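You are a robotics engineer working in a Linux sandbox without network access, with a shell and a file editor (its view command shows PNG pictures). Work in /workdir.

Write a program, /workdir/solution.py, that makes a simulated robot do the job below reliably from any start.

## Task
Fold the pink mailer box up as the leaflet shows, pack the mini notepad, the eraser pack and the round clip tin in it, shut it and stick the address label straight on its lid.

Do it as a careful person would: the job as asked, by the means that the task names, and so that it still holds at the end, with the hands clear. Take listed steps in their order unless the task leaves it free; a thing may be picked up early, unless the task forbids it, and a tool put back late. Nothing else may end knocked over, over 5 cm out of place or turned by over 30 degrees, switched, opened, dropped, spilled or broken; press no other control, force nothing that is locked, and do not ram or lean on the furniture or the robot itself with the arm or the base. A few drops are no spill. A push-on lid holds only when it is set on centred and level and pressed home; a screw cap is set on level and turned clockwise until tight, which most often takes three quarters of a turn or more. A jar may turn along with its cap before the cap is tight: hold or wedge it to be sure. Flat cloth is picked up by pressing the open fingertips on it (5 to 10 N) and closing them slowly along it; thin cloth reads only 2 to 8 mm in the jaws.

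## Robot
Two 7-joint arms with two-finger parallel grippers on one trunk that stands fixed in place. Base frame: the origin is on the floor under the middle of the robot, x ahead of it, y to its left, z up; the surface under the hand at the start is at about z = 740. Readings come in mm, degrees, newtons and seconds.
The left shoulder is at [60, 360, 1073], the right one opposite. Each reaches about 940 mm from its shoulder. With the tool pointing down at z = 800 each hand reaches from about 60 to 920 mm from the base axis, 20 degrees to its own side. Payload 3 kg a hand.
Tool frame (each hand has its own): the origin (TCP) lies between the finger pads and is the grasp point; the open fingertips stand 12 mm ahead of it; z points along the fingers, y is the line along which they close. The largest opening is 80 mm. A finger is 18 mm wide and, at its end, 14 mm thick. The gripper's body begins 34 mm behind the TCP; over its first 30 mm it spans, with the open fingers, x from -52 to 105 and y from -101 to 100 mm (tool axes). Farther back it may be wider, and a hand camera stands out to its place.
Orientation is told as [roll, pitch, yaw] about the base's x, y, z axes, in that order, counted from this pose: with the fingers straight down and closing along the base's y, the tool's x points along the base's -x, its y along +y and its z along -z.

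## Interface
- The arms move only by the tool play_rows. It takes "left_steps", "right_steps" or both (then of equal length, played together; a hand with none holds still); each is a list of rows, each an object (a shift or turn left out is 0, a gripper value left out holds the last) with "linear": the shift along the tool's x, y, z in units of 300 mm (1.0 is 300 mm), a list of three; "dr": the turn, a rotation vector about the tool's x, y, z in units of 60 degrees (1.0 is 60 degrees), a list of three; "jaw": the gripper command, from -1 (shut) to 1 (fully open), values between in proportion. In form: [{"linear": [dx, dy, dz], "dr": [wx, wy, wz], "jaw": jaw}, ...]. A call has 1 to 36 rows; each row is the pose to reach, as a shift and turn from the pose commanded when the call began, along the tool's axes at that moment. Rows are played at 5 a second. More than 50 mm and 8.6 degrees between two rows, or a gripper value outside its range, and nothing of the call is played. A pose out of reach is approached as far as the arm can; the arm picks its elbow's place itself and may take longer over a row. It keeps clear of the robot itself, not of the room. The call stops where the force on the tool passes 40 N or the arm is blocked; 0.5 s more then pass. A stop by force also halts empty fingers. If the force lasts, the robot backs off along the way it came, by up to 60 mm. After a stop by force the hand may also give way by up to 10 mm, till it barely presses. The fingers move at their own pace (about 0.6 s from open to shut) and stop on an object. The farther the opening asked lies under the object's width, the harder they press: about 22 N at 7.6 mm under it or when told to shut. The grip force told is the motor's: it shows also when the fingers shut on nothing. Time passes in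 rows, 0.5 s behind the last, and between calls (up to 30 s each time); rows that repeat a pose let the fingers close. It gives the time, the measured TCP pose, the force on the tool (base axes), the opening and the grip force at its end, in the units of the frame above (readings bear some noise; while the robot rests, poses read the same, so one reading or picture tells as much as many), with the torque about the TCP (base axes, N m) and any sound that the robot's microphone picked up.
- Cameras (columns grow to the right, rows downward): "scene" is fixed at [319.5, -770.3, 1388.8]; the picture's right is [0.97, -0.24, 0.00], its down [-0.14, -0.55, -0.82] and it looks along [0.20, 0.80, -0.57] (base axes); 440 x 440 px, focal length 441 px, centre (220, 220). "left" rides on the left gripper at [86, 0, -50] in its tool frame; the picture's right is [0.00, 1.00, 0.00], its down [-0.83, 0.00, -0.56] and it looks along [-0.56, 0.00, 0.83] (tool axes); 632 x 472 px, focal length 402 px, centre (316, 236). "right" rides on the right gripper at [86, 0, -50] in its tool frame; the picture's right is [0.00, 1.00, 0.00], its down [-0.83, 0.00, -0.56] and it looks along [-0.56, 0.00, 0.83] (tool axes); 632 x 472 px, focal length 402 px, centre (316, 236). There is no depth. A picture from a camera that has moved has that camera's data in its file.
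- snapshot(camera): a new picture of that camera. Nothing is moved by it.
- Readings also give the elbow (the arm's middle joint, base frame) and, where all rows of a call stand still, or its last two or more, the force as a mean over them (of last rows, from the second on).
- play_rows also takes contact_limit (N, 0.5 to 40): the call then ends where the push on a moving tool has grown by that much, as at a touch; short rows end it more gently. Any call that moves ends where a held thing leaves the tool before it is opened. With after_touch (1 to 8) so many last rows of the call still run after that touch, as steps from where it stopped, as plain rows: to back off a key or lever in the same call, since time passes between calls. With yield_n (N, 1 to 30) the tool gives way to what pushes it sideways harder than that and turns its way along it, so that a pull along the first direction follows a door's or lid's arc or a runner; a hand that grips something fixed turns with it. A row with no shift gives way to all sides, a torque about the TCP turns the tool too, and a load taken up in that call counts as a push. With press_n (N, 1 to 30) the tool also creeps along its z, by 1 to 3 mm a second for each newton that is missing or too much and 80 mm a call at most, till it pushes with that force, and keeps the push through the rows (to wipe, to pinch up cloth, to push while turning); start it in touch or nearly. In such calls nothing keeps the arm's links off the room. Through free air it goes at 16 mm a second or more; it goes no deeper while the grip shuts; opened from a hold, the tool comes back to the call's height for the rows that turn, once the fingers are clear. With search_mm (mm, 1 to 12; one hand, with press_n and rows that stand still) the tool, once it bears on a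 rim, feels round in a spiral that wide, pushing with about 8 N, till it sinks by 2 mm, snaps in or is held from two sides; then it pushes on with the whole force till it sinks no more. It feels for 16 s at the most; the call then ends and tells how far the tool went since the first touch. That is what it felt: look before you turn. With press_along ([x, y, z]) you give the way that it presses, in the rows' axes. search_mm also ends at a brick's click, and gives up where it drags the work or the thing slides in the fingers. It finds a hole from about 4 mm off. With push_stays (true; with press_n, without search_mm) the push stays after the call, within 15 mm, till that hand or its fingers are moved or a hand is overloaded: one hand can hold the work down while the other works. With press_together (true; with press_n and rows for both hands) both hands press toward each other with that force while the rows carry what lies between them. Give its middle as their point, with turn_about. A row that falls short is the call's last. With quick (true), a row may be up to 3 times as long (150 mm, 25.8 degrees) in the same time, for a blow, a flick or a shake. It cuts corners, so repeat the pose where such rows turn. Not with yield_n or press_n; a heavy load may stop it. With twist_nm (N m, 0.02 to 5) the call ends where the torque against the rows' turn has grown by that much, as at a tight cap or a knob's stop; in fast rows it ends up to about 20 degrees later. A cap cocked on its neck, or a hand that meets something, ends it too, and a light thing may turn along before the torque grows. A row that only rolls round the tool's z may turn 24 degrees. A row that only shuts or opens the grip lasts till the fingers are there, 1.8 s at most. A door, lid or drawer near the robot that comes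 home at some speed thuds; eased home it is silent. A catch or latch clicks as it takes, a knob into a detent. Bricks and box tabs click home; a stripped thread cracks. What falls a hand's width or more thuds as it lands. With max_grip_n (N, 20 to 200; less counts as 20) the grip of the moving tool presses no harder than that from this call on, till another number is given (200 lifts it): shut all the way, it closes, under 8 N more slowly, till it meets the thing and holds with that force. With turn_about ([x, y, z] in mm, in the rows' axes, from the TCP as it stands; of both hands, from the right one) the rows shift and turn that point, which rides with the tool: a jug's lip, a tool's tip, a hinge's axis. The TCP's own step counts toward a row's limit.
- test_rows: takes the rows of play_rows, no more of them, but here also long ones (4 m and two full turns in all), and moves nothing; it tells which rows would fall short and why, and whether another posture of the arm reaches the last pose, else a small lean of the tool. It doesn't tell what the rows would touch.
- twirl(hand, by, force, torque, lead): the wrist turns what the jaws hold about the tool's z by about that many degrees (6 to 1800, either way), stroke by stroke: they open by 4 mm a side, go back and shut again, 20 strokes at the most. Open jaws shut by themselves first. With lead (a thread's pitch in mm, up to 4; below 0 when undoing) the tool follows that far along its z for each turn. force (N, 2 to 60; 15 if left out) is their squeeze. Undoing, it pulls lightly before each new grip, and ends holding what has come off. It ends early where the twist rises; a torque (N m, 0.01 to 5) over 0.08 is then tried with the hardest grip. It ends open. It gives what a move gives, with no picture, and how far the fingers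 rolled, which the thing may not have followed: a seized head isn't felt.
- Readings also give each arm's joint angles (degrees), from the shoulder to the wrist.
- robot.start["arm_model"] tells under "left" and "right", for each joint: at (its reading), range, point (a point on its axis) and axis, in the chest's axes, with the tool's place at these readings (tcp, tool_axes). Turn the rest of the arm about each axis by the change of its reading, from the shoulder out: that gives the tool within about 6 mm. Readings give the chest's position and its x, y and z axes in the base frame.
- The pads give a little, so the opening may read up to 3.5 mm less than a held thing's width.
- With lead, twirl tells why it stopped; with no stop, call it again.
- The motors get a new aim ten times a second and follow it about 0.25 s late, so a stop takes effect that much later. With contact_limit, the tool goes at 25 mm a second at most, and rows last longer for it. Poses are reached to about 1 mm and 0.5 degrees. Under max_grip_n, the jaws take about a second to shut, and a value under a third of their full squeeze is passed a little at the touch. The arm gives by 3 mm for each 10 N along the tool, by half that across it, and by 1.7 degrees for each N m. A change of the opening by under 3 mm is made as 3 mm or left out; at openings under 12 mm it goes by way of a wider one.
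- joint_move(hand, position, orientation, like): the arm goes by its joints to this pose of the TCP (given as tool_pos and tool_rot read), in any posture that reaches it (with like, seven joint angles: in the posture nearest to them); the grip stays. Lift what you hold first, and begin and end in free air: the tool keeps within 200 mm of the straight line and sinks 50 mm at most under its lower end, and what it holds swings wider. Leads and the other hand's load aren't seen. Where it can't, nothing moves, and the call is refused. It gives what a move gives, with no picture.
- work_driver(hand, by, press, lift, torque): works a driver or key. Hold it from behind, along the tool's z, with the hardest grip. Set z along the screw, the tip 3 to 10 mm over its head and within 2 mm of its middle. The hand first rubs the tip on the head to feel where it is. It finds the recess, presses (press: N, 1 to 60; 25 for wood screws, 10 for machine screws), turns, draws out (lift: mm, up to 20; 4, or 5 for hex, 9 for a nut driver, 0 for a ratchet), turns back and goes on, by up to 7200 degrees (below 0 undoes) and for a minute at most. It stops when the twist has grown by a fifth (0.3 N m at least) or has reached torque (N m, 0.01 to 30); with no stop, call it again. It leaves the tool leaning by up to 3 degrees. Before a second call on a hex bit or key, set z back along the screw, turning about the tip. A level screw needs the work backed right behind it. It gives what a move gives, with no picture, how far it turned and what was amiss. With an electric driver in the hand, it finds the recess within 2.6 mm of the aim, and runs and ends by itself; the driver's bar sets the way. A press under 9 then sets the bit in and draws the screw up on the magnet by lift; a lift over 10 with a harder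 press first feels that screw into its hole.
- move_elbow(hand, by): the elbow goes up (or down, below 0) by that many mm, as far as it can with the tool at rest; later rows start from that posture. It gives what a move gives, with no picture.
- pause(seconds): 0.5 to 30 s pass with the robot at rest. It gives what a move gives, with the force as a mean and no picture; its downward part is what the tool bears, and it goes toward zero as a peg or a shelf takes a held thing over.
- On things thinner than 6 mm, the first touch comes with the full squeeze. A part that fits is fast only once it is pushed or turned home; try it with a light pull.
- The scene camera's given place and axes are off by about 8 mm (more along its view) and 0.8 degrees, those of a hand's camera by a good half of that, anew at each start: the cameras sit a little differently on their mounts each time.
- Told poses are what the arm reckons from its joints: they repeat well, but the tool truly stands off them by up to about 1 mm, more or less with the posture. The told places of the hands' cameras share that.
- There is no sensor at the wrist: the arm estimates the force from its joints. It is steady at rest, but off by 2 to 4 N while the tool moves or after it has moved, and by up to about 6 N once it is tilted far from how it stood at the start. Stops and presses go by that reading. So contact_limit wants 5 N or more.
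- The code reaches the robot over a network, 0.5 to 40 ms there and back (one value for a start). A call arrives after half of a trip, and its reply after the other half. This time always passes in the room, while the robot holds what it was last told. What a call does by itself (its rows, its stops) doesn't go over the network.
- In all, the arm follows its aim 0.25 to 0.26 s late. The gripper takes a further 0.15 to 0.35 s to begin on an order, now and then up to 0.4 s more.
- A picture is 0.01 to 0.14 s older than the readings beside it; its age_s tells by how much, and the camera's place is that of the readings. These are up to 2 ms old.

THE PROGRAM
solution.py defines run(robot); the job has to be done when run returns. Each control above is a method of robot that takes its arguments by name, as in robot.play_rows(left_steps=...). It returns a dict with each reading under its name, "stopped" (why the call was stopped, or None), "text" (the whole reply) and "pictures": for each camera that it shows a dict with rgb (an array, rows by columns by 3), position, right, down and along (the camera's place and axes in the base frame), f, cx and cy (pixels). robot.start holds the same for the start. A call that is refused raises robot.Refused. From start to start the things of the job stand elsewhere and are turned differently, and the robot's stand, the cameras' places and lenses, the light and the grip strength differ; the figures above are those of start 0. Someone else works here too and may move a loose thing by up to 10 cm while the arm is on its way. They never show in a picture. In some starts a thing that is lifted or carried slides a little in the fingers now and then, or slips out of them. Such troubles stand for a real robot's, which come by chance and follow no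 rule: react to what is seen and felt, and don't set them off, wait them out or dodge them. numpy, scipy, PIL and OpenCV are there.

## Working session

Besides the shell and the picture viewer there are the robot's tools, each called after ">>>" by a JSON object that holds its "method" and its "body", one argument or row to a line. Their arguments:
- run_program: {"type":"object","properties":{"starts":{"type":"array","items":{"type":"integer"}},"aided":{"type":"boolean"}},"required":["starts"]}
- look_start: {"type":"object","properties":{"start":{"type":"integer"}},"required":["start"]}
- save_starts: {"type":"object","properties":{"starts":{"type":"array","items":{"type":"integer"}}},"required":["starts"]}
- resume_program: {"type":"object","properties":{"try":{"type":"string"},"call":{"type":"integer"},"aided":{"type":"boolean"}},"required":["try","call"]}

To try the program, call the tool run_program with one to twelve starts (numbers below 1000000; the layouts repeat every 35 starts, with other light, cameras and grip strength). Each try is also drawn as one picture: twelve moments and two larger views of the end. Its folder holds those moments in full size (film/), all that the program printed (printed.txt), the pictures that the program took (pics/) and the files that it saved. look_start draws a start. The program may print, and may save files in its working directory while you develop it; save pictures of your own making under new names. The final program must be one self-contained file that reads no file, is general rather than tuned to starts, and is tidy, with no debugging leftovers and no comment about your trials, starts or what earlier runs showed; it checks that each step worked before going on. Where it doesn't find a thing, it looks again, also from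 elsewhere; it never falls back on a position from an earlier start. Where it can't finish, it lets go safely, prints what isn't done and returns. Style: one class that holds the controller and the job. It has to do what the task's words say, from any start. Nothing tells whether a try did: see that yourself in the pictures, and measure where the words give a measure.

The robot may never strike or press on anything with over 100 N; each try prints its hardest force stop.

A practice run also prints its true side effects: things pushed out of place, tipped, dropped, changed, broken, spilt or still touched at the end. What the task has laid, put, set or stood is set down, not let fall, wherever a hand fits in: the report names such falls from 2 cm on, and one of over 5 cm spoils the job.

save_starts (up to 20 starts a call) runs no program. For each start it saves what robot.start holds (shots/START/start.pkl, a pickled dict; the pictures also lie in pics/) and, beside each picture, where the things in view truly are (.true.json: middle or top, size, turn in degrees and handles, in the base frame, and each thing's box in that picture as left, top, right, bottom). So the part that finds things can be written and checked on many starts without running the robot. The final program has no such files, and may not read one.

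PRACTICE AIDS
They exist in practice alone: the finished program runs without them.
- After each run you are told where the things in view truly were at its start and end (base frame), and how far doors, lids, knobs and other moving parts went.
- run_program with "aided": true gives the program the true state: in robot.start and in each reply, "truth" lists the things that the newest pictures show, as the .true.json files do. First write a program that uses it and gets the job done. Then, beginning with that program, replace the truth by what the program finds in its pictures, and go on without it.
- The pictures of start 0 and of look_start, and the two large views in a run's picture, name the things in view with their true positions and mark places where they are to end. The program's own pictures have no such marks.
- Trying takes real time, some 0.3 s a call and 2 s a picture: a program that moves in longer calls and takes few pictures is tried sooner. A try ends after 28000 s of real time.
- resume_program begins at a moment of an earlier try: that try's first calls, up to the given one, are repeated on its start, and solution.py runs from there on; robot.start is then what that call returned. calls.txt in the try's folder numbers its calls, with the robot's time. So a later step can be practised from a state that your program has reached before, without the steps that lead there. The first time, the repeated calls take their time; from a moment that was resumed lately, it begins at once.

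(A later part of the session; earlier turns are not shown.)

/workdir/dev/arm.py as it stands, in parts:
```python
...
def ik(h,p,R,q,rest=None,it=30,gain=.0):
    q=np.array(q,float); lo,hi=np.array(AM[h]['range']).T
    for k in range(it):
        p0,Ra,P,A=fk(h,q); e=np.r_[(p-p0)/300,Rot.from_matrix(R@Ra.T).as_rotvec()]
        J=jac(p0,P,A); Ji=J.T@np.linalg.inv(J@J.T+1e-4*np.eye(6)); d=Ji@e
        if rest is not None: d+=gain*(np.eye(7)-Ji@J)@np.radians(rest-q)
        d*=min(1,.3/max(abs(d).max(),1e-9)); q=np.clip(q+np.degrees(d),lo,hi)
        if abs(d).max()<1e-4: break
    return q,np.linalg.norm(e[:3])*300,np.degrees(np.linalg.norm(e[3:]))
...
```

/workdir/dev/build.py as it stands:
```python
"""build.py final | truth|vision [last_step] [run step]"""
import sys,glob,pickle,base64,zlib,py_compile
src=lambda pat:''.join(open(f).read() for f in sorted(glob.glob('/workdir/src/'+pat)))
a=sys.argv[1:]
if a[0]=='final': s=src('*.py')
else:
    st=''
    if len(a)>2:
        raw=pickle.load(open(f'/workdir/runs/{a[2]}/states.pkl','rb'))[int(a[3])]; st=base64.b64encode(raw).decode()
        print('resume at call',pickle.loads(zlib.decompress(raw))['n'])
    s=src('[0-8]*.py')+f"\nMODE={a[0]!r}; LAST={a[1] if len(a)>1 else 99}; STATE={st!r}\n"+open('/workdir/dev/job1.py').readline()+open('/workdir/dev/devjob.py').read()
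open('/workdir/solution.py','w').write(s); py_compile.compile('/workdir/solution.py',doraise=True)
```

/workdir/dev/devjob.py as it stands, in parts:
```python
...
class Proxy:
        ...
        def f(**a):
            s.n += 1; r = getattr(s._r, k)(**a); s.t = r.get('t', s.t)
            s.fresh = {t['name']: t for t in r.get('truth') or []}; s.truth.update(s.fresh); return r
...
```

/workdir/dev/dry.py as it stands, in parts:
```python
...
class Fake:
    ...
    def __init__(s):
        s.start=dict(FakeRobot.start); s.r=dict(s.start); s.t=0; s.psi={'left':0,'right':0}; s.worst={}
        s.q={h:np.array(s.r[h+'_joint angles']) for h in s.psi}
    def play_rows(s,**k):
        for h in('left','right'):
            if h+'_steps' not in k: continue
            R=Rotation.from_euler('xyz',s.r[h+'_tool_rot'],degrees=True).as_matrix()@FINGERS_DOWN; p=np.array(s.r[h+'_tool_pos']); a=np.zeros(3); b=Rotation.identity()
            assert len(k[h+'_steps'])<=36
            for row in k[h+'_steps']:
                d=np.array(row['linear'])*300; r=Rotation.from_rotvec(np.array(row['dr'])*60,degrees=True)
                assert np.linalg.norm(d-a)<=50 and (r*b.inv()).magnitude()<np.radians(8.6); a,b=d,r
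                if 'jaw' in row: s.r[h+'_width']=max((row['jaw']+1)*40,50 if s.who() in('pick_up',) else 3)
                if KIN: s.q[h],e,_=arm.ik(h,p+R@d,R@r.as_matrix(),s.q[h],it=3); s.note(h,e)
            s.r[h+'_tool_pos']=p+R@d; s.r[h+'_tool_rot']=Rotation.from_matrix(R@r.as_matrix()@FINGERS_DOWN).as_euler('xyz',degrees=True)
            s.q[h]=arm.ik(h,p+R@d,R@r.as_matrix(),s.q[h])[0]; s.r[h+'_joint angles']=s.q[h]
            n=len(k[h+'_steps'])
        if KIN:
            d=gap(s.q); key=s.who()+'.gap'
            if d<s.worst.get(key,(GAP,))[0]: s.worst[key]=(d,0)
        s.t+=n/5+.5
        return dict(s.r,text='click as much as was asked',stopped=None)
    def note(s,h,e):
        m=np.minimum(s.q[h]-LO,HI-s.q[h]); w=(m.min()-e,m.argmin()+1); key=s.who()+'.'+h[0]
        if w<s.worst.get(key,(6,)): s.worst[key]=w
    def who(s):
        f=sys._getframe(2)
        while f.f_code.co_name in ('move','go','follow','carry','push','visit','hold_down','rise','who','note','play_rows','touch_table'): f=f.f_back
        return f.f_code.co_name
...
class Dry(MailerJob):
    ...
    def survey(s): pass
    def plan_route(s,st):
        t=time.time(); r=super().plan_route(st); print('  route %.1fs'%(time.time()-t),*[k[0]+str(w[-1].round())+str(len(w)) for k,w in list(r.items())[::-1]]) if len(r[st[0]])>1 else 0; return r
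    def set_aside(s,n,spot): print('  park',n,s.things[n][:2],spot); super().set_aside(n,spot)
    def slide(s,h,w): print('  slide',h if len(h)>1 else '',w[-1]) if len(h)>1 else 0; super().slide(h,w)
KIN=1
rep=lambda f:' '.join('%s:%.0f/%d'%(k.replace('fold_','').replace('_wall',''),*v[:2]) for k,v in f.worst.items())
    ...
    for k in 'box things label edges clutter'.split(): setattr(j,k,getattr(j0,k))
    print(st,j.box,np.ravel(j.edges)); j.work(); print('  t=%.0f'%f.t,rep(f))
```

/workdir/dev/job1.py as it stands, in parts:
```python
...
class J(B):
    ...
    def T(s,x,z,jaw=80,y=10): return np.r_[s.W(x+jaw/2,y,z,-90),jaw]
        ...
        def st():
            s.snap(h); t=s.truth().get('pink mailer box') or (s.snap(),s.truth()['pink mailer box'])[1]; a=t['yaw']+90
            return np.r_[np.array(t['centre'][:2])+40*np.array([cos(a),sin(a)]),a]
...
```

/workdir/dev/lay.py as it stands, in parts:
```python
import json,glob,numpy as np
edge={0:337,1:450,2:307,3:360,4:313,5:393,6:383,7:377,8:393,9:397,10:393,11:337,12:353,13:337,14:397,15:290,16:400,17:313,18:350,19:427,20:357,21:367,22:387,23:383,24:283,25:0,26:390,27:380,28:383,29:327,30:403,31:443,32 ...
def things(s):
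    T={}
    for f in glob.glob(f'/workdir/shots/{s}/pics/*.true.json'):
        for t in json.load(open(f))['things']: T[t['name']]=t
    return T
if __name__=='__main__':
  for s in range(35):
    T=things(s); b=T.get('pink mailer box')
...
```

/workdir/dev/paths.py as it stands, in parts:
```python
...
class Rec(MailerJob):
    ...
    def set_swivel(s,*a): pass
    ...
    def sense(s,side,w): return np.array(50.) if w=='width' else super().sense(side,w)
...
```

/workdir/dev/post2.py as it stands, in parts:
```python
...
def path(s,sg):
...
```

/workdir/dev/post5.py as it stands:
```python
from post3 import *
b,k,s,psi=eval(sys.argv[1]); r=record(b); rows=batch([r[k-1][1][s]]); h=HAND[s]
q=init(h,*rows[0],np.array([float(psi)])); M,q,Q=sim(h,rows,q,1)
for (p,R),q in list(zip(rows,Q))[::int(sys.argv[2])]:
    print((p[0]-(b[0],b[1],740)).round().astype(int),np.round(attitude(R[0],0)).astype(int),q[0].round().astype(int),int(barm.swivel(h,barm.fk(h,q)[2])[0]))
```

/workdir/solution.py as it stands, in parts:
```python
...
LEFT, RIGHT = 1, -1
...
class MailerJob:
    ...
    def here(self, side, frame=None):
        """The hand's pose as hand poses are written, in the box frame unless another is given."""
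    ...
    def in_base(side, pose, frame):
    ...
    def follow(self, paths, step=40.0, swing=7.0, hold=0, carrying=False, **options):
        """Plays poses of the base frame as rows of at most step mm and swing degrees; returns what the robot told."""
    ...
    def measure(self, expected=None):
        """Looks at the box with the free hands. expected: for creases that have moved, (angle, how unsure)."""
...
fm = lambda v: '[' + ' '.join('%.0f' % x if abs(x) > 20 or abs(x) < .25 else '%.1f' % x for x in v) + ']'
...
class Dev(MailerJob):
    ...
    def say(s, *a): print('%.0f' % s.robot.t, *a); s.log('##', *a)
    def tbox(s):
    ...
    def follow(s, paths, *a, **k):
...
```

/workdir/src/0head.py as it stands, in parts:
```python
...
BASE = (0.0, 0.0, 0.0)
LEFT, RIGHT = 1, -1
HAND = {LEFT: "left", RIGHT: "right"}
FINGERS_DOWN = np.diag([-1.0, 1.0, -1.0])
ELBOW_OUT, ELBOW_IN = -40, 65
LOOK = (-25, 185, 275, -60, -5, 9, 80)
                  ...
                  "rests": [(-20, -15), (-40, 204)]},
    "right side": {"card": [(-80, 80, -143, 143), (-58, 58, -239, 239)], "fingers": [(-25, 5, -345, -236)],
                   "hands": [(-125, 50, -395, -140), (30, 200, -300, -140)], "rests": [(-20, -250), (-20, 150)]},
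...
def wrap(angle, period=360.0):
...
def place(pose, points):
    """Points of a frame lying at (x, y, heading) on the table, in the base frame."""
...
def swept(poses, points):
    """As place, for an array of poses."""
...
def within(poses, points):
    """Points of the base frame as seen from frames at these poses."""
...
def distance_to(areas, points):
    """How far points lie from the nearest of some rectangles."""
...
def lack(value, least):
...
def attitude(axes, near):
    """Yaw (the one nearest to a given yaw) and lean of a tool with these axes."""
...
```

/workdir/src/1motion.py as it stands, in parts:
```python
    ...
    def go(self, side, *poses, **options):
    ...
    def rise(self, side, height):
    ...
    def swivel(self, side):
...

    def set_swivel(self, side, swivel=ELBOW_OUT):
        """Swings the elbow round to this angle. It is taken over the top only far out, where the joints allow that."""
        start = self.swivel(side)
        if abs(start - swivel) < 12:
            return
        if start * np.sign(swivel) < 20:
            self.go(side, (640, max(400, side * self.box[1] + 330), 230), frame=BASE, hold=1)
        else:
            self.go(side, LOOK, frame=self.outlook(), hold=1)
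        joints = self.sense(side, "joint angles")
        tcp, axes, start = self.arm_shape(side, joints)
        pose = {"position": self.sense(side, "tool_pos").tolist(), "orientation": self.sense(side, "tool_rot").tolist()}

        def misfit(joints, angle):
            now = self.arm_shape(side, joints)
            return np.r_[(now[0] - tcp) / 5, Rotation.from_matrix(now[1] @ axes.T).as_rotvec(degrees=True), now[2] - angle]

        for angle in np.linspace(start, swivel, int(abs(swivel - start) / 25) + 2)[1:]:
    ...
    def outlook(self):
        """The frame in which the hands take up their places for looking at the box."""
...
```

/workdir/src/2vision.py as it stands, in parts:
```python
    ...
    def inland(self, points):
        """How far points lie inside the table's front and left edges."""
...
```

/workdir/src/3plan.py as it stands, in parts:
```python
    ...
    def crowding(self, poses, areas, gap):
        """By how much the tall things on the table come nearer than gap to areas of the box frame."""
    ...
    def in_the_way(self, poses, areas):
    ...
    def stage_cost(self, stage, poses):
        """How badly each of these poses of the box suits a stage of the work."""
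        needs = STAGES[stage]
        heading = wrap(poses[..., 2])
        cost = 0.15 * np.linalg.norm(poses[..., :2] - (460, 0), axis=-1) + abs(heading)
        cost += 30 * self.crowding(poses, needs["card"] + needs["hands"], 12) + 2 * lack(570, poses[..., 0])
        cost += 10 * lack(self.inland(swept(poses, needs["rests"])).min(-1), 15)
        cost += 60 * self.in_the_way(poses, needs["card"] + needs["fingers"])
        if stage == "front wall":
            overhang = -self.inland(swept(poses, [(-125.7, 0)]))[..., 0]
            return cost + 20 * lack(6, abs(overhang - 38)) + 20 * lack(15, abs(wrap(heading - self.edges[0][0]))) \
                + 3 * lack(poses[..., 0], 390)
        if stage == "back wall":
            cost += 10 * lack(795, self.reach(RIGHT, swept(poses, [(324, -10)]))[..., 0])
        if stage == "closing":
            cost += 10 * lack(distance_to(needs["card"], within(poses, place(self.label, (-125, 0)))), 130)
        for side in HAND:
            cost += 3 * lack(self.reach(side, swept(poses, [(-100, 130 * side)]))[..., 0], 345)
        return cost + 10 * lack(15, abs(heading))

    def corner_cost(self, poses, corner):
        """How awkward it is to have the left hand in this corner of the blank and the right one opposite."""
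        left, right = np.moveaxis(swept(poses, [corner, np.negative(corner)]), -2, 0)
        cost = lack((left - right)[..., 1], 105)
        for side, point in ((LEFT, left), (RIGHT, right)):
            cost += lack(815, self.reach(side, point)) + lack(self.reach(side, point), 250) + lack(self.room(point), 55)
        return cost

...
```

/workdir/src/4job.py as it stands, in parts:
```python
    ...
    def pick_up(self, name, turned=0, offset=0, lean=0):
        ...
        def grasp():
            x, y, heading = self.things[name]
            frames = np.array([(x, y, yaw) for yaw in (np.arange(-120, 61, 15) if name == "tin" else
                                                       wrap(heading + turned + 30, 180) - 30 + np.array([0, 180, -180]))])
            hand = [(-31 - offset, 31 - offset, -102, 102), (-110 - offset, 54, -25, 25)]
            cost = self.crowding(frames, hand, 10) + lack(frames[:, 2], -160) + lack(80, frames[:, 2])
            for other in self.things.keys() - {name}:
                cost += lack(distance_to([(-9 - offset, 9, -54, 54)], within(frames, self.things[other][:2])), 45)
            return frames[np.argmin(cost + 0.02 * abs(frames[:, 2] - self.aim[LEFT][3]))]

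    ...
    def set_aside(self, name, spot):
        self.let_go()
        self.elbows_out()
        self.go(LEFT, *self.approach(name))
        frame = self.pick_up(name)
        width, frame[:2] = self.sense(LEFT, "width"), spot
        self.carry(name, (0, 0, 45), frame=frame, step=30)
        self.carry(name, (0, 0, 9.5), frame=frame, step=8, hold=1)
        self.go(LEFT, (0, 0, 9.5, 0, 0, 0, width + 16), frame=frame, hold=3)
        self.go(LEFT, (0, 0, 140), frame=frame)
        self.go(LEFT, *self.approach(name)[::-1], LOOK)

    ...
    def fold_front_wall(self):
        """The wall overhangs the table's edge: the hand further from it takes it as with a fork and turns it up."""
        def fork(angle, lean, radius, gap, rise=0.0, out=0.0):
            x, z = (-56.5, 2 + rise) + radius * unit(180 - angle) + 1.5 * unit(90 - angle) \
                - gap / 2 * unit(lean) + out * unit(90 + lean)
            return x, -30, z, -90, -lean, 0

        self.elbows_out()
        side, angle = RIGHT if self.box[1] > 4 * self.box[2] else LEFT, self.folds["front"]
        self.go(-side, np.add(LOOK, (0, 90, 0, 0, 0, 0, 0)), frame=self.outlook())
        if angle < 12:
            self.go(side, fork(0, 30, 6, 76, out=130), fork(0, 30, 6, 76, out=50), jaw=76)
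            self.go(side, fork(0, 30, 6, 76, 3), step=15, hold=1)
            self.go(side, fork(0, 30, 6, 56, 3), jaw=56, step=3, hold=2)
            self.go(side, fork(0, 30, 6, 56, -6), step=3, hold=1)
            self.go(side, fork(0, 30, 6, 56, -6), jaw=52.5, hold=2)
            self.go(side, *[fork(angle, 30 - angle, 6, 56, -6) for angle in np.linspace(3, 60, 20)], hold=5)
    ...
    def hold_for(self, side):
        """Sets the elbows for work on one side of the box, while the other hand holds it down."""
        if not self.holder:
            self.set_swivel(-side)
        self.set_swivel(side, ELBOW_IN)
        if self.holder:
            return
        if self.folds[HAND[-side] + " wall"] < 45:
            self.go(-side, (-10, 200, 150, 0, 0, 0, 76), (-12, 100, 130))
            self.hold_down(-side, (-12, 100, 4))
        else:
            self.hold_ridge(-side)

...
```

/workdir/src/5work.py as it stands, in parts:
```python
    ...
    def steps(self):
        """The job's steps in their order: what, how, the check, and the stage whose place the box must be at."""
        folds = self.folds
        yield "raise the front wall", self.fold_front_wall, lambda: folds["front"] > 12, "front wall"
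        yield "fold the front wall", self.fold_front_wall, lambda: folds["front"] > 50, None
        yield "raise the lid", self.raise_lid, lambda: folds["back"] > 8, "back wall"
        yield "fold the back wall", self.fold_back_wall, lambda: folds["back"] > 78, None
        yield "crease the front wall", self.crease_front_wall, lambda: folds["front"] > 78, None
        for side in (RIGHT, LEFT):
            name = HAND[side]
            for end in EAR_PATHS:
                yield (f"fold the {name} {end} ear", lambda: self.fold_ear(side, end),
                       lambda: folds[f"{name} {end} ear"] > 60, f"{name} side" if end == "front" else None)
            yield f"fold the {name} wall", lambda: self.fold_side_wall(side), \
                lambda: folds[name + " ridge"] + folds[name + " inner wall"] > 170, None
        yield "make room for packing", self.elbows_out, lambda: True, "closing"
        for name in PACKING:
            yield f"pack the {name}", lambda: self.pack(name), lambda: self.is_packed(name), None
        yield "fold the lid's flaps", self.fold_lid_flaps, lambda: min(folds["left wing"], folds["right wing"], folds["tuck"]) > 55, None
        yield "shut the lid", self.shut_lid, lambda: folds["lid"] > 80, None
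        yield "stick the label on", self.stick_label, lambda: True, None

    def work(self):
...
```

View /workdir/view/a.png

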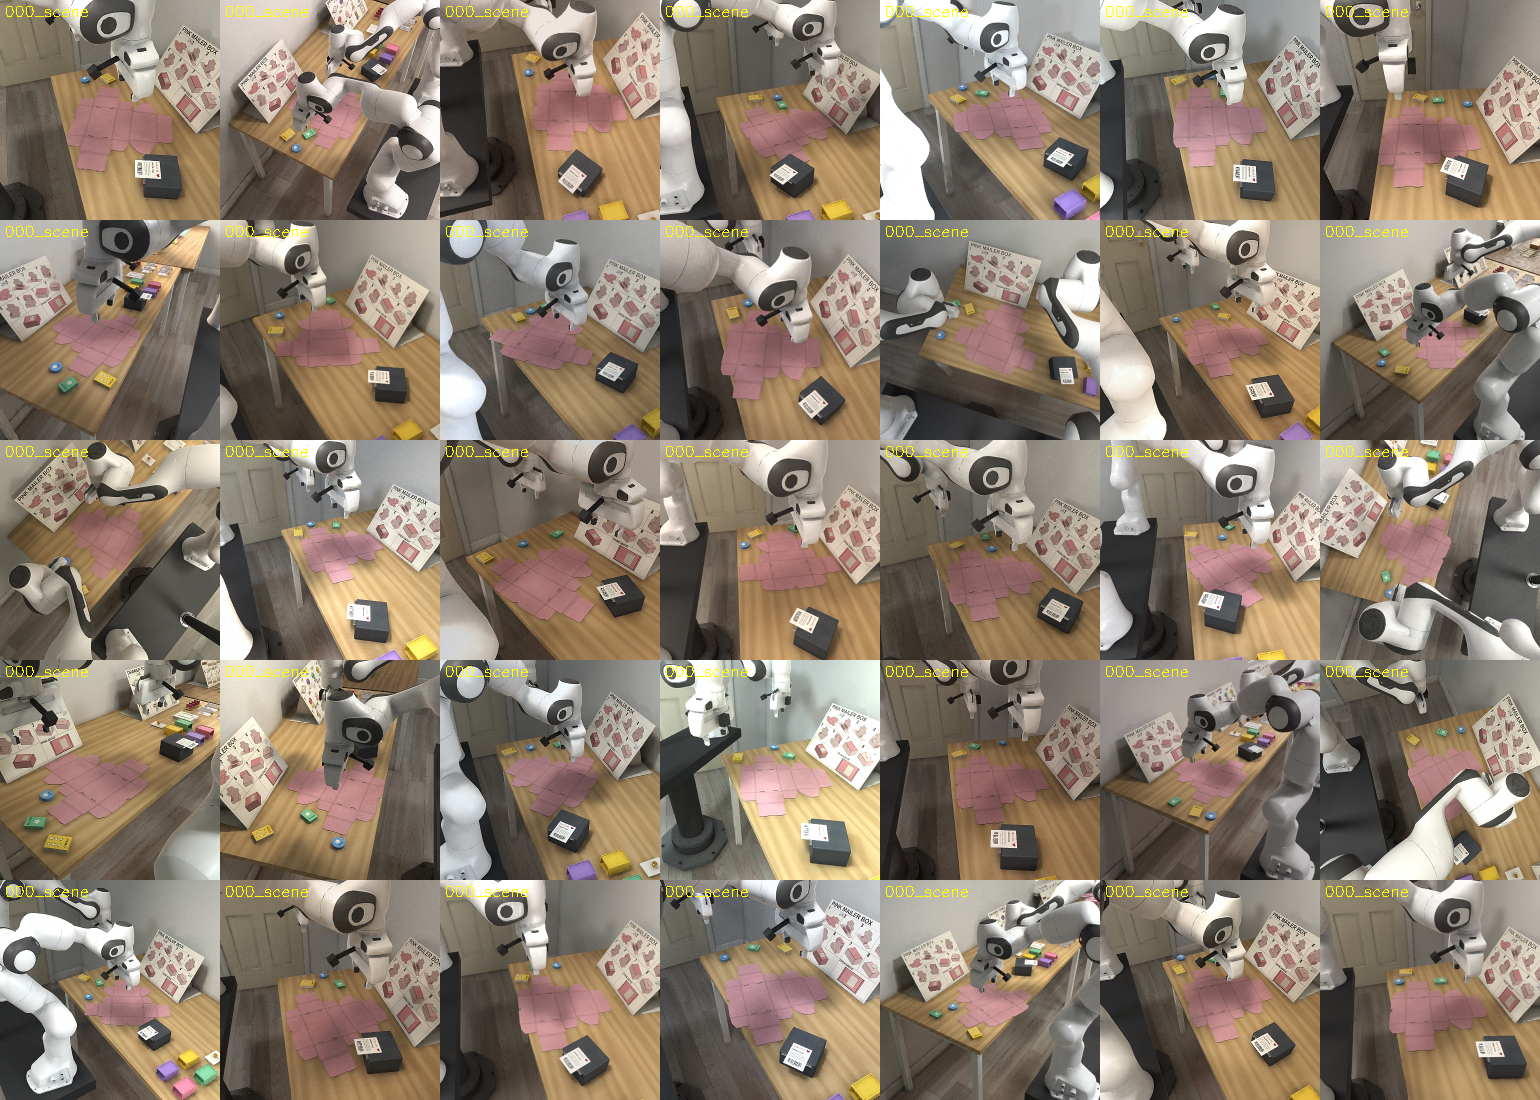

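```bash
cd /workdir; python - <<'E'
def sub(p,*pairs):
    s=open(p).read()
    for a,b in zip(pairs[::2],pairs[1::2]):
        assert a in s,(p,a); s=s.replace(a,b)
    open(p,'w').write(s)
open('dev/sub.py','w').write('''def sub(p,*pairs):
    p='/workdir/'+p; s=open(p).read()
    for a,b in zip(pairs[::2],pairs[1::2]):
        assert a in s,(p,a); s=s.replace(a,b)
    open(p,'w').write(s)
def cut(p,a,b,new):
    p='/workdir/'+p; s=open(p).read(); i=s.index(a); j=s.index(b,i+1) if b else len(s); open(p,'w').write(s[:i]+new+s[j:])
''')
sub('src/0head.py','ELBOW_OUT, ELBOW_IN = -40, 65','ELBOW_OUT, ELBOW_UP, ELBOW_IN = -45, 0, 65',
'''    "right side":''','''    "front crease": {"card": [(-126, 80, -143, 143), (-58, 58, -239, 239)], "fingers": [],
                     "hands": [(-190, 20, -200, 80), (-110, 110, 160, 290)], "rests": [(-20, -15), (-40, 204)]},
    "right side":''')
sub('src/1motion.py','swivel=ELBOW_OUT','swivel=ELBOW_UP',
'''        start = self.swivel(side)
        if abs(start - swivel) < 12:
            return
        if start * np.sign(swivel) < 20:
            self.go(side, (640, max(400, side * self.box[1] + 330), 230), frame=BASE, hold=1)
        else:
            self.go(side, LOOK, frame=self.outlook(), hold=1)
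''','''        start, twist = self.swivel(side), abs(self.sense(side, "joint angles")[2])
        if abs(start - swivel) < 12 and (swivel or twist < 15):
            return
        if start * np.sign(swivel) > 20 or not swivel and twist < 50:
            self.go(side, LOOK, frame=self.outlook(), hold=1)
        else:
            self.rise(side, 230)
            self.go(side, (660, max(400, side * self.box[1] + 330), 230), frame=BASE, hold=1)
''','''            return np.r_[(now[0] - tcp) / 5, Rotation.from_matrix(now[1] @ axes.T).as_rotvec(degrees=True), now[2] - angle]''',
'''            return np.r_[(now[0] - tcp) / 5, Rotation.from_matrix(now[1] @ axes.T).as_rotvec(degrees=True),
                         now[2] - angle if angle else joints[2]]''','elbows_out','elbows_up')
for f in('3plan','4job','5work'): sub(f'src/{f}.py','elbows_out','elbows_up')
sub('dev/paths.py','elbows_out','elbows_up')
sub('src/4job.py','self.set_swivel(-side)','self.set_swivel(-side, ELBOW_OUT)','self.box[1] > 4 * self.box[2]','self.box[1] > 4.5 * self.box[2]')
sub('src/5work.py','lambda: folds["front"] > 78, None','lambda: folds["front"] > 78, "front crease"')
s=open('src/3plan.py').read(); a=s.index('        cost = 0.15 * np.linalg.norm(poses[..., :2] - (460'); b=s.index('    def corner_cost')
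s=s[:a]+'''        x, y, heading = poses[..., 0], poses[..., 1], wrap(poses[..., 2])

        def reach(side, *point):
            return self.reach(side, swept(poses, [point]))[..., 0]

        cost = 0.15 * np.hypot(x - 500, y) + abs(heading)
        cost += 30 * self.crowding(poses, needs["card"] + needs["hands"], 12)
        cost += 10 * lack(self.inland(swept(poses, needs["rests"])).min(-1), 15)
        cost += 60 * self.in_the_way(poses, needs["card"] + needs["fingers"])
        if stage == "front wall":
            overhang = -self.inland(swept(poses, [(-125.7, 0)]))[..., 0]
            cost += 20 * lack(6, abs(overhang - 38)) + 20 * lack(15, abs(wrap(heading - self.edges[0][0])))
            return cost + 5 * lack(abs(y - 4.5 * heading) + 0.45 * (x - 400), 55) + 3 * lack(580, x)
        if stage == "back wall":
            cost += 10 * lack(795, reach(RIGHT, 324, -10))
        if stage == "front crease":
            cost += 5 * lack(x, 490)
        if stage == "closing":
            cost += 10 * lack(distance_to(needs["card"], within(poses, place(self.label, (-125, 0)))), 130)
            cost += 10 * lack(595, x)
        for side, name in HAND.items():
            cost += 3 * lack(reach(side, -100, 130 * side), 345 if stage == "back wall" else 385)
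            if stage == name + " side":
                cost += 5 * lack(x - 2.7 * side * heading, 535) + 10 * lack(810, reach(side, 175, -50 * -side))
        return cost + 10 * lack(15, abs(heading))

'''+s[b:]
s=s.replace('''        heading = wrap(poses[..., 2])
        x, y, heading''','        x, y, heading').replace('-50 * -side','50 * side')
open('src/3plan.py','w').write(s)
E
cat > /tmp/p.py <<'E'
import sys; sys.path.insert(0,'/workdir/dev')
from sub import *
sub('dev/dry.py',"s.q[h],e,_=arm.ik(h,p+R@d,R@r.as_matrix(),s.q[h],it=3); s.note(h,e)","s.q[h],e,_=arm.ik(h,p+R@d,R@r.as_matrix(),s.q[h],it=3); s.note(h,min(e,99))")
E
python /tmp/p.py; time python dev/dry.py 0 25 19 24 20 32 2>&1 | cut -c1-420
```

```text
0 [460.5  -8.3 -10.2] [   0.5  344.   -89.5 -394. ]
  route 1.5s f[431. -56.   5.]8 b[431. -56.   5.]1 f[541.   4.  -0.]14 r[541.   4.  -0.]1 l[541.   4.  -0.]1 c[541.   4.  -0.]1
  park tin [407.5 235.1] [610. 310.]
  slide {1: (67.5, 157.2, 1.6, 0, 0, 0, 0), -1: (-67.5, 157.2, 1.6, 0, 0, 0, 0)} [430.5 -56.3   4.8]
  route 0.7s f[541.   4.  -0.]12 r[541.   4.  -0.]1 l[541.   4.  -0.]1 c[541.   4.  -0.]1
  park eraser pack [622.1 185.6] [720. 290.]
  t=831 raise_lid.gap:166/0 pack.gap:170/0
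25 [584.9 -21.4  27.9] [ 44.5 245.  -45.5  95. ]
  route 1.1s f[ 575. -105.   33.]8 b[505. -57. -12.]10 f[505. -57. -12.]1 r[545.   3.  18.]7 l[585. -93.   8.]9 c[585. -93.   8.]1
  slide {1: (72.5, 152.2, 1.6, -90, 0, 0, 0), -1: (-67.5, 157.2, 1.6, 0, 0, 0, 0)} [ 574.9 -105.4   32.9]
  route 0.8s b[505. -57. -12.]10 f[505. -57. -12.]1 r[545.   3.  18.]7 l[585. -93.   8.]9 c[585. -93.   8.]1
  route 0.5s r[545.   3.  18.]7 l[585. -93.   8.]9 c[585. -93.   8.]1
  route 0.3s l[585. -93.   8.]9 c[585. -93.   8.]1
  t=825 raise_lid.gap:166/0 ear.gap:162/0 slide.gap:162/0 slide_box.gap:162/0 pack.gap:137/0
19 [578.5 -87.4 -14.3] [   0.  443.  -90. -298.]
  route 1.2s f[ 528. -123.  -14.]6 b[ 528. -123.  -14.]1 f[558. -75.  11.]6 r[558. -75.  11.]1 l[558. -75.  11.]1 c[558. -75.  11.]1
  slide {1: (67.5, 157.2, 1.6, 0, 0, 0, 0), -1: (-67.5, 157.2, 1.6, 0, 0, 0, 0)} [ 528.5 -123.4  -14.3]
  route 0.7s f[558. -75.  11.]6 r[558. -75.  11.]1 l[558. -75.  11.]1 c[558. -75.  11.]1
  park tin [750.3  96.5] [830. 130.]
  t=922 raise_lid.gap:163/0 let_go.gap:58/0 set_aside.l:-99/2 set_swivel.l:-99/1 slide_box.l:-99/2 slide.l:-99/2 measure.l:-99/1 hold_left.l:-99/2 crease_front.gap:24/0 let_go.l:-99/1 set_swivel.gap:152/0 hold_for.l:-99/1 ear.l:-99/1 straightens.l:-99/1 side.l:-99/1 latch.l:-99/1 pack.l:-99/1 locate.l:-99/1 pick_up.l:-99/1 pinch_wing.l:-99/1 release_wing.l:-99/1 press_ridge.l:-99/1 lid_flaps.l:-99/1 shut_lid.l:-99/1 
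24 [541.8 -47.8 130.4] [   0.  293.  -90. -403.]
  route 7.9s f[382. -48.   5.]26 b[402. -12.   0.]4 f[572. -36.  10.]18 r[572. -36.  10.]1 l[552. -24.   0.]3 c[552. -24.   0.]1
  slide {1: (72.5, -152.2, 1.6, -90, 0, 0, 0), -1: (-67.5, -157.2, 1.6, 180, 0, 0, 0)} [511.8 -71.8  95.4]
  route 5.2s f[382. -48.   5.]19 b[402. -12.   0.]4 f[572. -36.  10.]18 r[572. -36.  10.]1 l[552. -24.   0.]3 c[552. -24.   0.]1
  slide {1: (72.5, 152.2, 1.6, -90, 0, 0, 0), -1: (-72.5, 152.2, 1.6, 90, 0, 0, 0)} [381.8 -47.8   5.4]
  route 0.9s b[402. -12.   0.]4 f[572. -36.  10.]18 r[572. -36.  10.]1 l[552. -24.   0.]3 c[552. -24.   0.]1
  route 0.8s f[572. -36.  10.]18 r[572. -36.  10.]1 l[552. -24.   0.]3 c[552. -24.   0.]1
  route 0.3s l[552. -24.   0.]3 c[552. -24.   0.]1
  t=940 slide_blank.r:-15/7 measure.r:1/4 front.l:-98/3 slide_box.l:-99/2 measure.l:-99/2 raise_lid.gap:166/0 set_swivel.l:-99/2 hold_left.l:-99/2 let_go.l:-99/2 hold_for.l:-99/2 ear.gap:115/0 straightens.gap:112/0 side.gap:105/0 let_go.gap:134/0 latch.gap:131/0 slide.l:-99/2 ear.l:-99/2 straightens.l:-99/2 side.l:-99/2 latch.l:-99/2 pack.l:-99/2 locate.l:-99/2 pick_up.l:-99/2 pack.gap:170/0 stick_label.r:2/4
20 [ 506.7 -132.7   24.3] [   0.  347.  -90. -352.]
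  route 1.1s f[437. -85.   9.]10 b[437. -85.   9.]1 f[497. -73.  14.]7 r[ 677. -145.   -1.]19 l[567. -37.  -1.]12 c[567. -37.  -1.]1
  park notepad [390.3 202.2] [400. 240.]
  park tin [572.  142.1] [760. 240.]
  slide {1: (-72.5, 152.2, 1.6, -90, 0, 0, 0), -1: (67.5, 157.2, 1.6, 0, 0, 0, 0)} [436.7 -84.7   9.3]
  route 0.8s b[447. -49.   4.]4 f[557.  71.  14.]16 r[557.  71.  14.]1 l[537. -25.  -1.]9 c[537. -25.  -1.]1
  route 0.6s f[557.  71.  14.]16 r[557.  71.  14.]1 l[537. -25.  -1.]9 c[537. -25.  -1.]1
  park eraser pack [644.9 253.4] [850. 300.]
  park tin [760. 240.] [650. 310.]
  route 0.3s l[537.  -1.  -1.]7 c[537.  -1.  -1.]1
  t=1053 raise_lid.gap:150/0 ear.r:-99/2 measure.r:-99/1 set_swivel.r:-99/1 straightens.r:-99/1 side.r:-99/1 latch.r:-99/1 slide_box.r:-99/1 slide.r:-99/1 hold_ridge.r:-99/1 let_go.r:-99/1 pinch_wing.r:-99/2 release_wing.r:-99/2 lid_flaps.r:-99/2 shut_lid.r:-99/2 press_ridge.r:-99/2 stick_label.r:-99/2
32 [571.  -12.5 -15.3] [   0.  443.  -90. -403.]
  route 1.1s f[521. -61. -15.]6 b[521. -61. -15.]1 f[521. -61. -15.]1 r[581.  59. -20.]11 l[581.  11. -10.]5 c[581.  11. -10.]1
  slide {1: (67.5, 157.2, 1.6, 0, 0, 0, 0), -1: (-72.5, 152.2, 1.6, -90, 0, 0, 0)} [521.  -60.5 -15.3]
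  route 0.5s r[581.  59. -20.]11 l[581.  11. -10.]5 c[581.  11. -10.]1
  route 0.3s l[581.  11. -10.]5 c[581.  11. -10.]1
  t=806 front.r:-99/3 set_swivel.r:5/4 raise_lid.gap:166/0 ear.r:-20/6 pack.l:-0/2 locate.l:3/4 pick_up.l:-8/2 pack.gap:170/0 stick_label.r:-2/5 measure.r:4/5
real	2m18.004s
user	2m12.482s
sys	0m8.845s
```

```bash
cd /workdir; python dev/post5.py "(382,48,-5),1,-1,0" 5;echo; python dev/post5.py "(521,-61,-15),1,-1,0" 6;echo; python dev/post5.py "(521,-61,-15),2,-1,0" 5
```

```text
[  26 -184  287] [55 -6 -9] [ 32 -25   0 154   6  42 -28] 0
[-69 -70 197] [ 70 -18  -3] [ 27 -13  29 159 -18  21   2] 6
[-163   44  107] [ 85 -30   3] [ 27  21  49 138 -71  49  48] -15
[-98  39  -2] [ 85 -30   3] [ 31  40  35 129 -91  48  56] -22
[-90  38  -2] [ 85 -24   2] [ 27  40  36 128 -88  43  50] -23
[-88  38   7] [85 -9  1] [ 17  42  41 129 -74  35  32] -26
[-84  37  16] [85  6 -1] [  5  48  49 128 -57  36  12] -35
[-78  37  23] [85 21 -2] [ -4  57  56 124 -44  43  -3] -45
[-79  37  27] [85 18 -2] [ -3  54  55 125 -46  42  -1] -43
[-91  38  22] [85  0  0] [ 10  43  46 129 -62  34  19] -30
[-65 -11 159] [78 -1 -2] [-24  22  78 142 -37  37   5] -21
[   0 -135  250] [62 -4 -7] [-80  36 118 151 -41  47   8] -32

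[ -74 -173  287] [45 -7 -7] [ 17 -26   0 154   7  42 -33] 0
[-127  -10  168] [ 65 -22   3] [ -1  -5  42 154 -43  19  16] 3
[-114   62   38] [ 75 -29   8] [ 10  33  39 133 -91  44  49] -20
[-82  53  -4] [ 75 -26   7] [  9  41  34 127 -95  42  47] -22
[-80  53   7] [75 -9  2] [ -2  43  40 127 -74  34  22] -27
[-75  51  17] [75  9 -2] [-14  51  51 123 -53  40  -2] -37
[-68  49  25] [75 26 -7] [-21  61  57 115 -38  54 -18] -48
[-78  52  17] [75  0  0] [ -8  45  46 126 -61  35   8] -31
[-82  25 143] [71 -1 -1] [-30  28  68 136 -42  40  -1] -25
[ -75 -145  266] [49 -6 -6] [-102   39  121  152  -40   49    1] -35

[ -74 -173  287] [45 -7 -7] [ 17 -26   0 154   7  42 -33] 0
[-122  -36  195] [ 62 -22   2] [  4 -13  36 159 -26  18   2] 7
[-146   70  100] [ 75 -34   9] [  0  26  55 139 -86  53  48] -21
[-68  49  33] [ 75 -34   9] [   2   39   44  130 -100   52   49] -26
[-54  45  38] [ 75 -10   3] [-11  44  49 126 -75  40  19] -32
[-34  40  37] [75 19 -5] [-22  60  59 114 -45  54 -14] -48
[-38  41  40] [75 13 -3] [-21  56  57 118 -50  49  -9] -44
[-53  45  74] [75 -5  1] [-17  41  55 127 -63  41   8] -32
[-64 -36 195] [64 -6 -2] [-61  23  92 143 -41  39  -1] -23
[ -74 -173  287] [45 -7 -7] [-105   46  122  152  -43   55    4] -42
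```

```bash
cd /workdir; cat > /tmp/p.py <<'E'
import sys; sys.path.insert(0,'/workdir/dev')
from sub import *
sub('dev/arm.py',"        if rest is not None:","""        for _ in range(2):
            bad=((q+np.degrees(d)*.3>hi)&(d>0))|((q+np.degrees(d)*.3<lo)&(d<0))|((q>=hi-1e-6)&(d>0))|((q<=lo+1e-6)&(d<0))
            if not bad.any(): break
            J[:,bad]=0; d=J.T@np.linalg.solve(J@J.T+1e-4*np.eye(6),e)
        if rest is not None:""")
sub('dev/dry.py',"w=(m.min()-e,m.argmin()+1)","w=(-e,m.argmin()+1)","s.worst.get(key,(6,))","s.worst.get(key,(-2,))","s.q[h],it=3); s.note(h,min(e,99))","s.q[h],it=5); s.note(h,min(e,99))",
"    def plan_route(s,st):\n        t=time.time(); r=super().plan_route(st); print('  route %.1fs'%(time.time()-t),*[k[0]+str(w[-1].round())+str(len(w)) for k,w in list(r.items())[::-1]]) if len(r[st[0]])>1 else 0; return r\n","",
"print('  park',n,s.things[n][:2],spot)","print(' park',n[:3],spot,end='')","print('  slide',h if len(h)>1 else '',w[-1]) if len(h)>1 else 0","print(' %s%s'%('cage' if len(h)>1 else '>',w[-1].round().astype(int)),end='')","print(st,j.box,np.ravel(j.edges)); j.work(); print('  t=%.0f'%f.t,rep(f))","print(st,j.box,end=''); j.work(); print('\\n  t=%.0f'%f.t,rep(f)[:200],flush=True)","GAP=175","GAP=160")
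E
python /tmp/p.py; export OMP_NUM_THREADS=1; (python dev/dry.py 0 25 19 >/tmp/o1 2>&1 & python dev/dry.py 24 20 32 > /tmp/o2 2>&1; wait); cat /tmp/o1 /tmp/o2 | cut -c1-300
```

```text
0 [460.5  -8.3 -10.2] park tin [610. 310.] cage[431 -56   5] park era [720. 290.] >[541   4   0]
  t=831 
25 [584.9 -21.4  27.9] cage[ 575 -105   33] >[505 -57 -12] >[545   3  18] >[585 -93   8]
  t=825 pack.gap:137/0
19 [578.5 -87.4 -14.3] cage[ 528 -123  -14] park tin [830. 130.] >[558 -75  11]
  t=914 set_aside.l:-99/4 set_swivel.l:-99/4 slide_box.l:-99/4 slide_box.gap:64/0 slide.l:-99/4 slide.gap:91/0 measure.l:-99/4 hold_left.l:-99/4 let_go.l:-99/2 hold_for.l:-99/2 ear.gap:37/0 straightens.gap:63
24 [541.8 -47.8 130.4] cage[512 -72  95] cage[382 -48   5] >[402 -12   0] >[572 -36  10] >[552 -24   0]
  t=886 slide_blank.r:-3/4
20 [ 506.7 -132.7   24.3] park not [400. 240.] park tin [760. 240.] cage[437 -85   9] >[447 -49   4] park era [850. 300.] park tin [650. 310.] >[557  71  14] >[537  -1  -1]
  t=1002 raise_lid.gap:150/0 ear.r:-99/4 measure.r:-99/4 set_swivel.r:-99/3 straightens.r:-99/4 side.r:-99/4 latch.r:-99/4 slide_box.r:-99/4 slide.r:-99/4 hold_ridge.r:-99/3 ear.gap:149/0 straightens.gap:107/0
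32 [571.  -12.5 -15.3] cage[521 -61 -15] >[581  59 -20] >[581  11 -10]
  t=806 set_swivel.r:-9/4 pack.l:-17/2 locate.l:-15/4 pick_up.l:-22/2
```

```bash
cd /workdir; cat > /tmp/p.py <<'E'
import sys; sys.path.insert(0,'/workdir/dev')
from sub import *
sub('src/3plan.py',"cost += 5 * lack(x - 2.7 * side * heading, 535) + 10 * lack(810, reach(side, 175, 50 * side))",
"cost += 5 * lack(x - 2.7 * side * heading, 535)\n                cost += 20 * (lack(810, reach(side, 175, 50 * side)) + lack(785, reach(side, 215, 195 * side)))")
sub('dev/dry.py',"s.note(h,min(e,99))","s.note(h,min(e,99),p+R@d,R@r.as_matrix())","def note(s,h,e):","def note(s,h,e,p,R):\n        if e>8 and s.who() not in s.said and len(s.said)<3: s.said.append(s.who()); print('\\n   !',s.who(),h,(p+12*R[:,2]-(0,0,740)).round(),np.round(attitude(R,0)),s.q[h].round(),end='')","s.worst={}","s.worst={}; s.said=[]")
E
python /tmp/p.py; export OMP_NUM_THREADS=1; (python dev/dry.py 19 >/tmp/o1 2>&1 & python dev/dry.py 20 32 > /tmp/o2 2>&1; wait); cat /tmp/o1 /tmp/o2 | cut -c1-200; python dev/lay.py | cut -c1-130
```

```text
19 [578.5 -87.4 -14.3] cage[ 528 -123  -14] park tin [830. 130.]
   ! set_aside left [830. 130.  10.] [-15.   0.  -0.] [17. 85. -0. 24.  0. 71.  2.]
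   ! set_swivel left [558.  88. 272.] [-69.  -2.   9.] [ 40.  71. -86.  16.  84. 122. -50.]
   ! slide_box left [536. 112. 263.] [-79.  -5.   9.] [  13.   76.  117.   15. -103.  127.  -45.] >[558 -75  11]
  t=914 set_aside.l:-99/4 set_swivel.l:-99/4 slide_box.l:-99/4 slide_box.gap:64/0 slide.l:-99/4 slide.gap:91/0 measure.l:-99/4 hold_left.l:-99/4 let_go.l:-99/2 hold_for.l:-99/2 ear.gap:37/0 straighten
20 [ 506.7 -132.7   24.3] park not [400. 240.] park tin [810. 300.] cage[437 -85   9] >[447 -49   4] >[507  -1  -1] park era [670. 270.] >[537  83  -1] >[537 -13  -1]
  t=919 raise_lid.gap:150/0
32 [571.  -12.5 -15.3] cage[521 -61 -15]
   ! set_swivel right [ 607. -358.  241.] [11. -2. -2.] [-72.  15.  74. 125. -17.  50.   1.] >[581  59 -20] >[551  11 -15]
   ! pack left [867. 240. 140.] [-15.  -0.   0.] [ 7. 65.  3. 42. -3. 73. -6.]
   ! locate left [867. 240. 140.] [-15.  -0.   0.] [ 8. 65.  0. 42. -0. 73. -7.]
  t=826 set_swivel.r:-9/4 pack.l:-99/2 locate.l:-15/4 pick_up.l:-22/2 measure.l:-99/2 set_swivel.l:-99/2
 0 c(461,  -8) h -10 edge337 tuck(753, -59)  fee( 263,-315) not( -60, 332) pac( 125, 219) tin( -95, 230)
 1 c(607, -60) h -27 edge450 tuck(871,-194)  fee( 237,-248) not( -19, 300) pac( 100, 346) tin(-134, 274)
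 2 c(468,  29) h   7 edge307 tuck(762,  65)  not( 206, 243) pac(  97, 194) tin( 123, 304)
 3 c(527,-134) h -16 edge360 tuck(812,-215)  not(-167, 322) pac(  25, 343) tin(-176, 210)
 4 c(485,-124) h   7 edge313 tuck(779, -87)  fee( -80,-313) not(  50, 323) pac( 146, 192) tin( 164, 275)
 5 c(676, -78) h 157 edge393 tuck(402,  38)  not( 264,-193) pac( 138,-231) tin( 232,-309)
 6 c(519,-132) h -13 edge383 tuck(808,-198)  fee( 192,-318) not(-116, 296) pac( 129, 194) tin(  63, 330)
 7 c(524,  -4) h  -3 edge377 tuck(820, -19)  not(  40, 311) pac( 140, 283) tin( 296, 244)
 8 c(549,  32) h  -5 edge393 tuck(844,   6)  fee(  18,-366) not(-118, 216) pac( -11, 306) tin(  85, 263)
 9 c(622, -51) h  63 edge397 tuck(756, 213)  not( 125, 247) pac( 383, -27) tin( 253, 240)
10 c(529, -13) h  34 edge393 tuck(775, 153)  fee( -82,-359) not( 163, 192) pac( 330, 108) tin( 242, 163)
11 c(472, -76) h -23 edge337 tuck(745,-192)  fee( 275,-238) not(-124, 200) pac( 131, 342) tin( -60, 282)
12 c(517,  -5) h  -6 edge353 tuck(812, -36)  fee(  13,-381) not( 168, 238) pac( 167, 343) tin( -56, 319)
13 c(487, -73) h -19 edge337 tuck(767,-169)  fee( 133,-394) not( 136, 224) pac( 114, 356) tin(-152, 249)
14 c(633, -19) h 130 edge397 tuck(442, 208)  fee(-155, 241) not( 315,-216) pac( 171,-325) tin( 258,-329)
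15 c(444, -76) h  11 edge290 tuck(735, -19)  fee( 135,-278) not(  34, 360) pac( 138, 292) tin( 208, 254)
16 c(574, -11) h  -7 edge400 tuck(868, -47)  not(-121, 205) pac( 124, 224) tin( -26, 280)
17 c(435,-124) h  12 edge313 tuck(725, -62)  fee( 115,-301) not( -15, 305) pac( 347, 159) tin( 174, 240)
18 c(592,  18) h  90 edge350 tuck(592, 315)  fee(-344,  -8) not( 290, 142) pac( 308, -89) tin( 196, 208)
19 c(578, -87) h -14 edge427 tuck(866,-158)  not( -58, 298) pac( 117, 356) tin( 125, 220)
20 c(506,-133) h  24 edge357 tuck(777, -12)  fee(-143,-215) not(  29, 352) pac( 283, 296) tin( 171, 223)
21 c(501, -19) h -10 edge367 tuck(793, -70)  fee(  88,-346) not( -32, 304) pac( 149, 243) tin(  84, 321)
22 c(576,  83) h   0 edge387 tuck(873,  83)  fee( -76,-414) not(-100, 301) pac(  22, 300) tin( 108, 192)
23 c(529,  17) h  -6 edge383 tuck(824, -14)  fee(  38,-325) not( 253, 348) pac( 124, 201) tin( -37, 288)
24 c(543, -48) h 130 edge283 tuck(352, 179)  fee(-165, 296) not( 378, -69) pac( 180,-274) tin( 301,-164)
25 c(585, -23) h  28 edge  0 tuck(847, 116)  not(-141, 217) pac( 141, 214) tin(  70, 321)
26 c(542, -19) h  -3 edge390 tuck(838, -34)  not( -98, 264) pac(  -7, 339) tin( 167, 357)
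27 c(551, -53) h  -1 edge380 tuck(847, -58)  fee( -34,-342) not( -45, 328) pac(  95, 318) tin(-126, 314)
28 c(523,  52) h  12 edge383 tuck(813, 113)  fee( -58,-386) not(  16, 305) pac( 207, 259) tin( 326, 214)
29 c(553,-179) h  55 edge327 tuck(723,  64)  fee(-227,-130) not( 304, 280) pac( 256, 175) tin( 102, 228)
30 c(548, -22) h   7 edge403 tuck(842,  14)  fee( 133,-227) not(  41, 307) pac( 198, 241) tin( 149, 355)
31 c(558,-160) h  -8 edge443 tuck(852,-201)  not( -95, 227) pac( -19, 332) tin( 112, 318)
32 c(571, -13) h -15 edge470 tuck(857, -89)  not( 218, 320) pac(  60, 367) tin(-103, 310)
33 c(563,  59) h -18 edge437 tuck(845, -32)  fee( 195,-398) not(-108, 238) pac( 145, 308) tin( 143, 199)
34 c(492, -92) h  -9 edge337 tuck(785,-138)  not(-119, 256) pac(  93, 300) tin( -90, 366)
```

```bash
cd /workdir; cat > /tmp/p.py <<'E'
import sys; sys.path.insert(0,'/workdir/dev')
from sub import *
sub('dev/build.py',"open('/workdir/solution.py','w')","if a[0]!='final' and os.environ.get('EXP'): s+=open('/workdir/dev/'+os.environ['EXP']).read()\nopen('/workdir/solution.py','w')","import sys,","import os,sys,")
E
python /tmp/p.py; cat > dev/e1.py <<'E'
def work(s):
    s.measure(); s.say(fm(s.box))
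    for force,d in ((6,(0,40,0)),(6,(0,0,-30)),(14,(0,-40,0)),(14,(0,0,-30))):
        yaw=-wrap(s.box[2],180)*0-90*round(s.box[2]/90)
        pose=(40,0,3.6,yaw,0,0,76)
        s.go(LEFT,(40,0,60,yaw,0,0,76),(40,0,10,yaw,0,0,76)); s.go(LEFT,pose,step=2)
        s.go(LEFT,pose,hold=5,press_n=force,push=(0,0,-1))
        z=s.here(LEFT)[2]; goal=s.box+d
        s.follow({LEFT:[s.in_base(LEFT,(40,0,z,yaw,0,0,76),f) for f in np.linspace(s.box,goal,12)]},hold=2,press_n=force)
        s.box=goal; s.rise(LEFT,60); s.robot.snapshot(camera='scene'); s.box=s.tbox(); s.say(force,fm(goal),'got',fm(s.box))
Dev.work=work
E
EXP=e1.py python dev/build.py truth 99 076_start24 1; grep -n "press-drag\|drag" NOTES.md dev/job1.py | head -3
```

```text
resume at call 15
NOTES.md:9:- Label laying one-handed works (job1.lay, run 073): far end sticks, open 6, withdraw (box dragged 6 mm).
dev/job1.py:298:    def dragtest(s):
```

```bash
cd /workdir; sed -n 298,317p dev/job1.py | cut -c1-200; grep -l "drag" runs/*/printed.txt | head; cat runs/074*/printed.txt | head -20 | cut -c1-200
```

```text
    def dragtest(s):
        h='right'; b0=s.box.copy()
        s.go('left',[560,400,1050,0,0,0])
        c=s.W(40,0,0)[:2]
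        def P(dx,dy,z,a,lean=0): return np.r_[c[0]+dx,c[1]+dy,740+z,a,-lean*cos(a),-lean*sin(a)]
        def st():
            s.snap(h); t=s.truth().get('pink mailer box') or (s.snap(),s.truth()['pink mailer box'])[1]; a=t['yaw']+90
            return np.r_[np.array(t['centre'][:2])+40*np.array([cos(a),sin(a)]),a]
        s.go(h,P(0,0,100,0),P(0,0,15,0),jaw=80)
        for z,lean,step in((2,0,6),(-1,0,6),(2,0,25),(2,20,6),(4,-15,6),(2,35,6)):
            zz=z+9*abs(sin(lean))
            s.go(h,P(0,0,15,0,lean),P(0,0,zz+4,0,lean)); s.go(h,P(0,0,zz,0,lean),hold=2); f=s.last['right_wrist_force'][2]; o=[]
            for q in((-25,0,zz,0),(0,0,zz,0),(0,0,zz,-10),(0,0,zz,0)):
                a=st(); s.go(h,P(*q,lean),step=step,ang=min(7,step/2)); o.append(fm((st()-a+180)%360-180))
            print(z,lean,step,'F%.0f'%f,*o); s.go(h,P(0,0,15,0,lean))
    def survey(s):
        for q in ((470,250,1090,0,22,0),(600,200,1000,-90,0,0),(600,230,1010,0,0,0),(600,180,1010,90,0,25),(560,200,1060,0,25,0)):
            q=np.array(q,float); s.go2({'left':[q],'right':[q*[1,-1,1,-1,1,-1]]},jaw={'left':80,'right':80},step=45,ang=8,hold=1)
            s.snap('left'); s.snap('right')
            if q[2]==1090: s.snap()
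runs/013_start0/printed.txt
runs/014_start0/printed.txt
runs/015_start0/printed.txt
2 0 6 F2 [-5.0 1.0 0] [6.0 0 0] [-0 0.3 -1.0] [-0.9 0.7 1.0]
   | stopped in row 3 (right hand): the force on the tool passed its limit at 40 N (the readings are from after the stop); the commanded pose is now the measured one
17.1 STOP r [20.1 -2.2 3.4 9.9 0 0] F[-1.7 2.4 0.8] w80 g0 j31,34,7,126,-11,21,47 e551 box[453 -5.0 741],-10,0
   | stopped in row 4 (right hand): the force on the tool passed its limit at 40 N (the readings are from after the stop); the commanded pose is now the measured one
8.8 STOP r [25.3 0 3.6 3.1 0 0] F[-2.0 -1.0 0] w80 g0 j28,40,6,111,-7,29,39 e520 box[537 -19.0 741],-3,0
2 0 6 F4 [-4.0 0 0] [6.0 0 0] [-0 0.3 -1.0] [-0.9 0.7 1.0]
   | stopped in row 3 (right hand): the force on the tool passed its limit at 40 N (the readings are from after the stop); the commanded pose is now the measured one
17.4 STOP r [23.0 -3.3 3.1 8.9 0 0] F[0 -0.7 2.2] w80 g0 j24,32,4,130,-7,19,35 e559 box[485 -91 741],-9,0
2 0 6 F3 [-4.0 1.0 0] [6.0 0 0] [0 1.0 0] [-1.0 -1.0 0]
   | stopped in row 2 (right hand): the force on the tool passed its limit at 40 N (the readings are from after the stop); the commanded pose is now the measured one
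17.2 STOP r [17.0 -1.5 3.1 3.0 0 0] F[-1.6 0 0.9] w80 g0 j31,39,5,114,-7,27,41 e527 box[516 -2.0 741],-2,0
```

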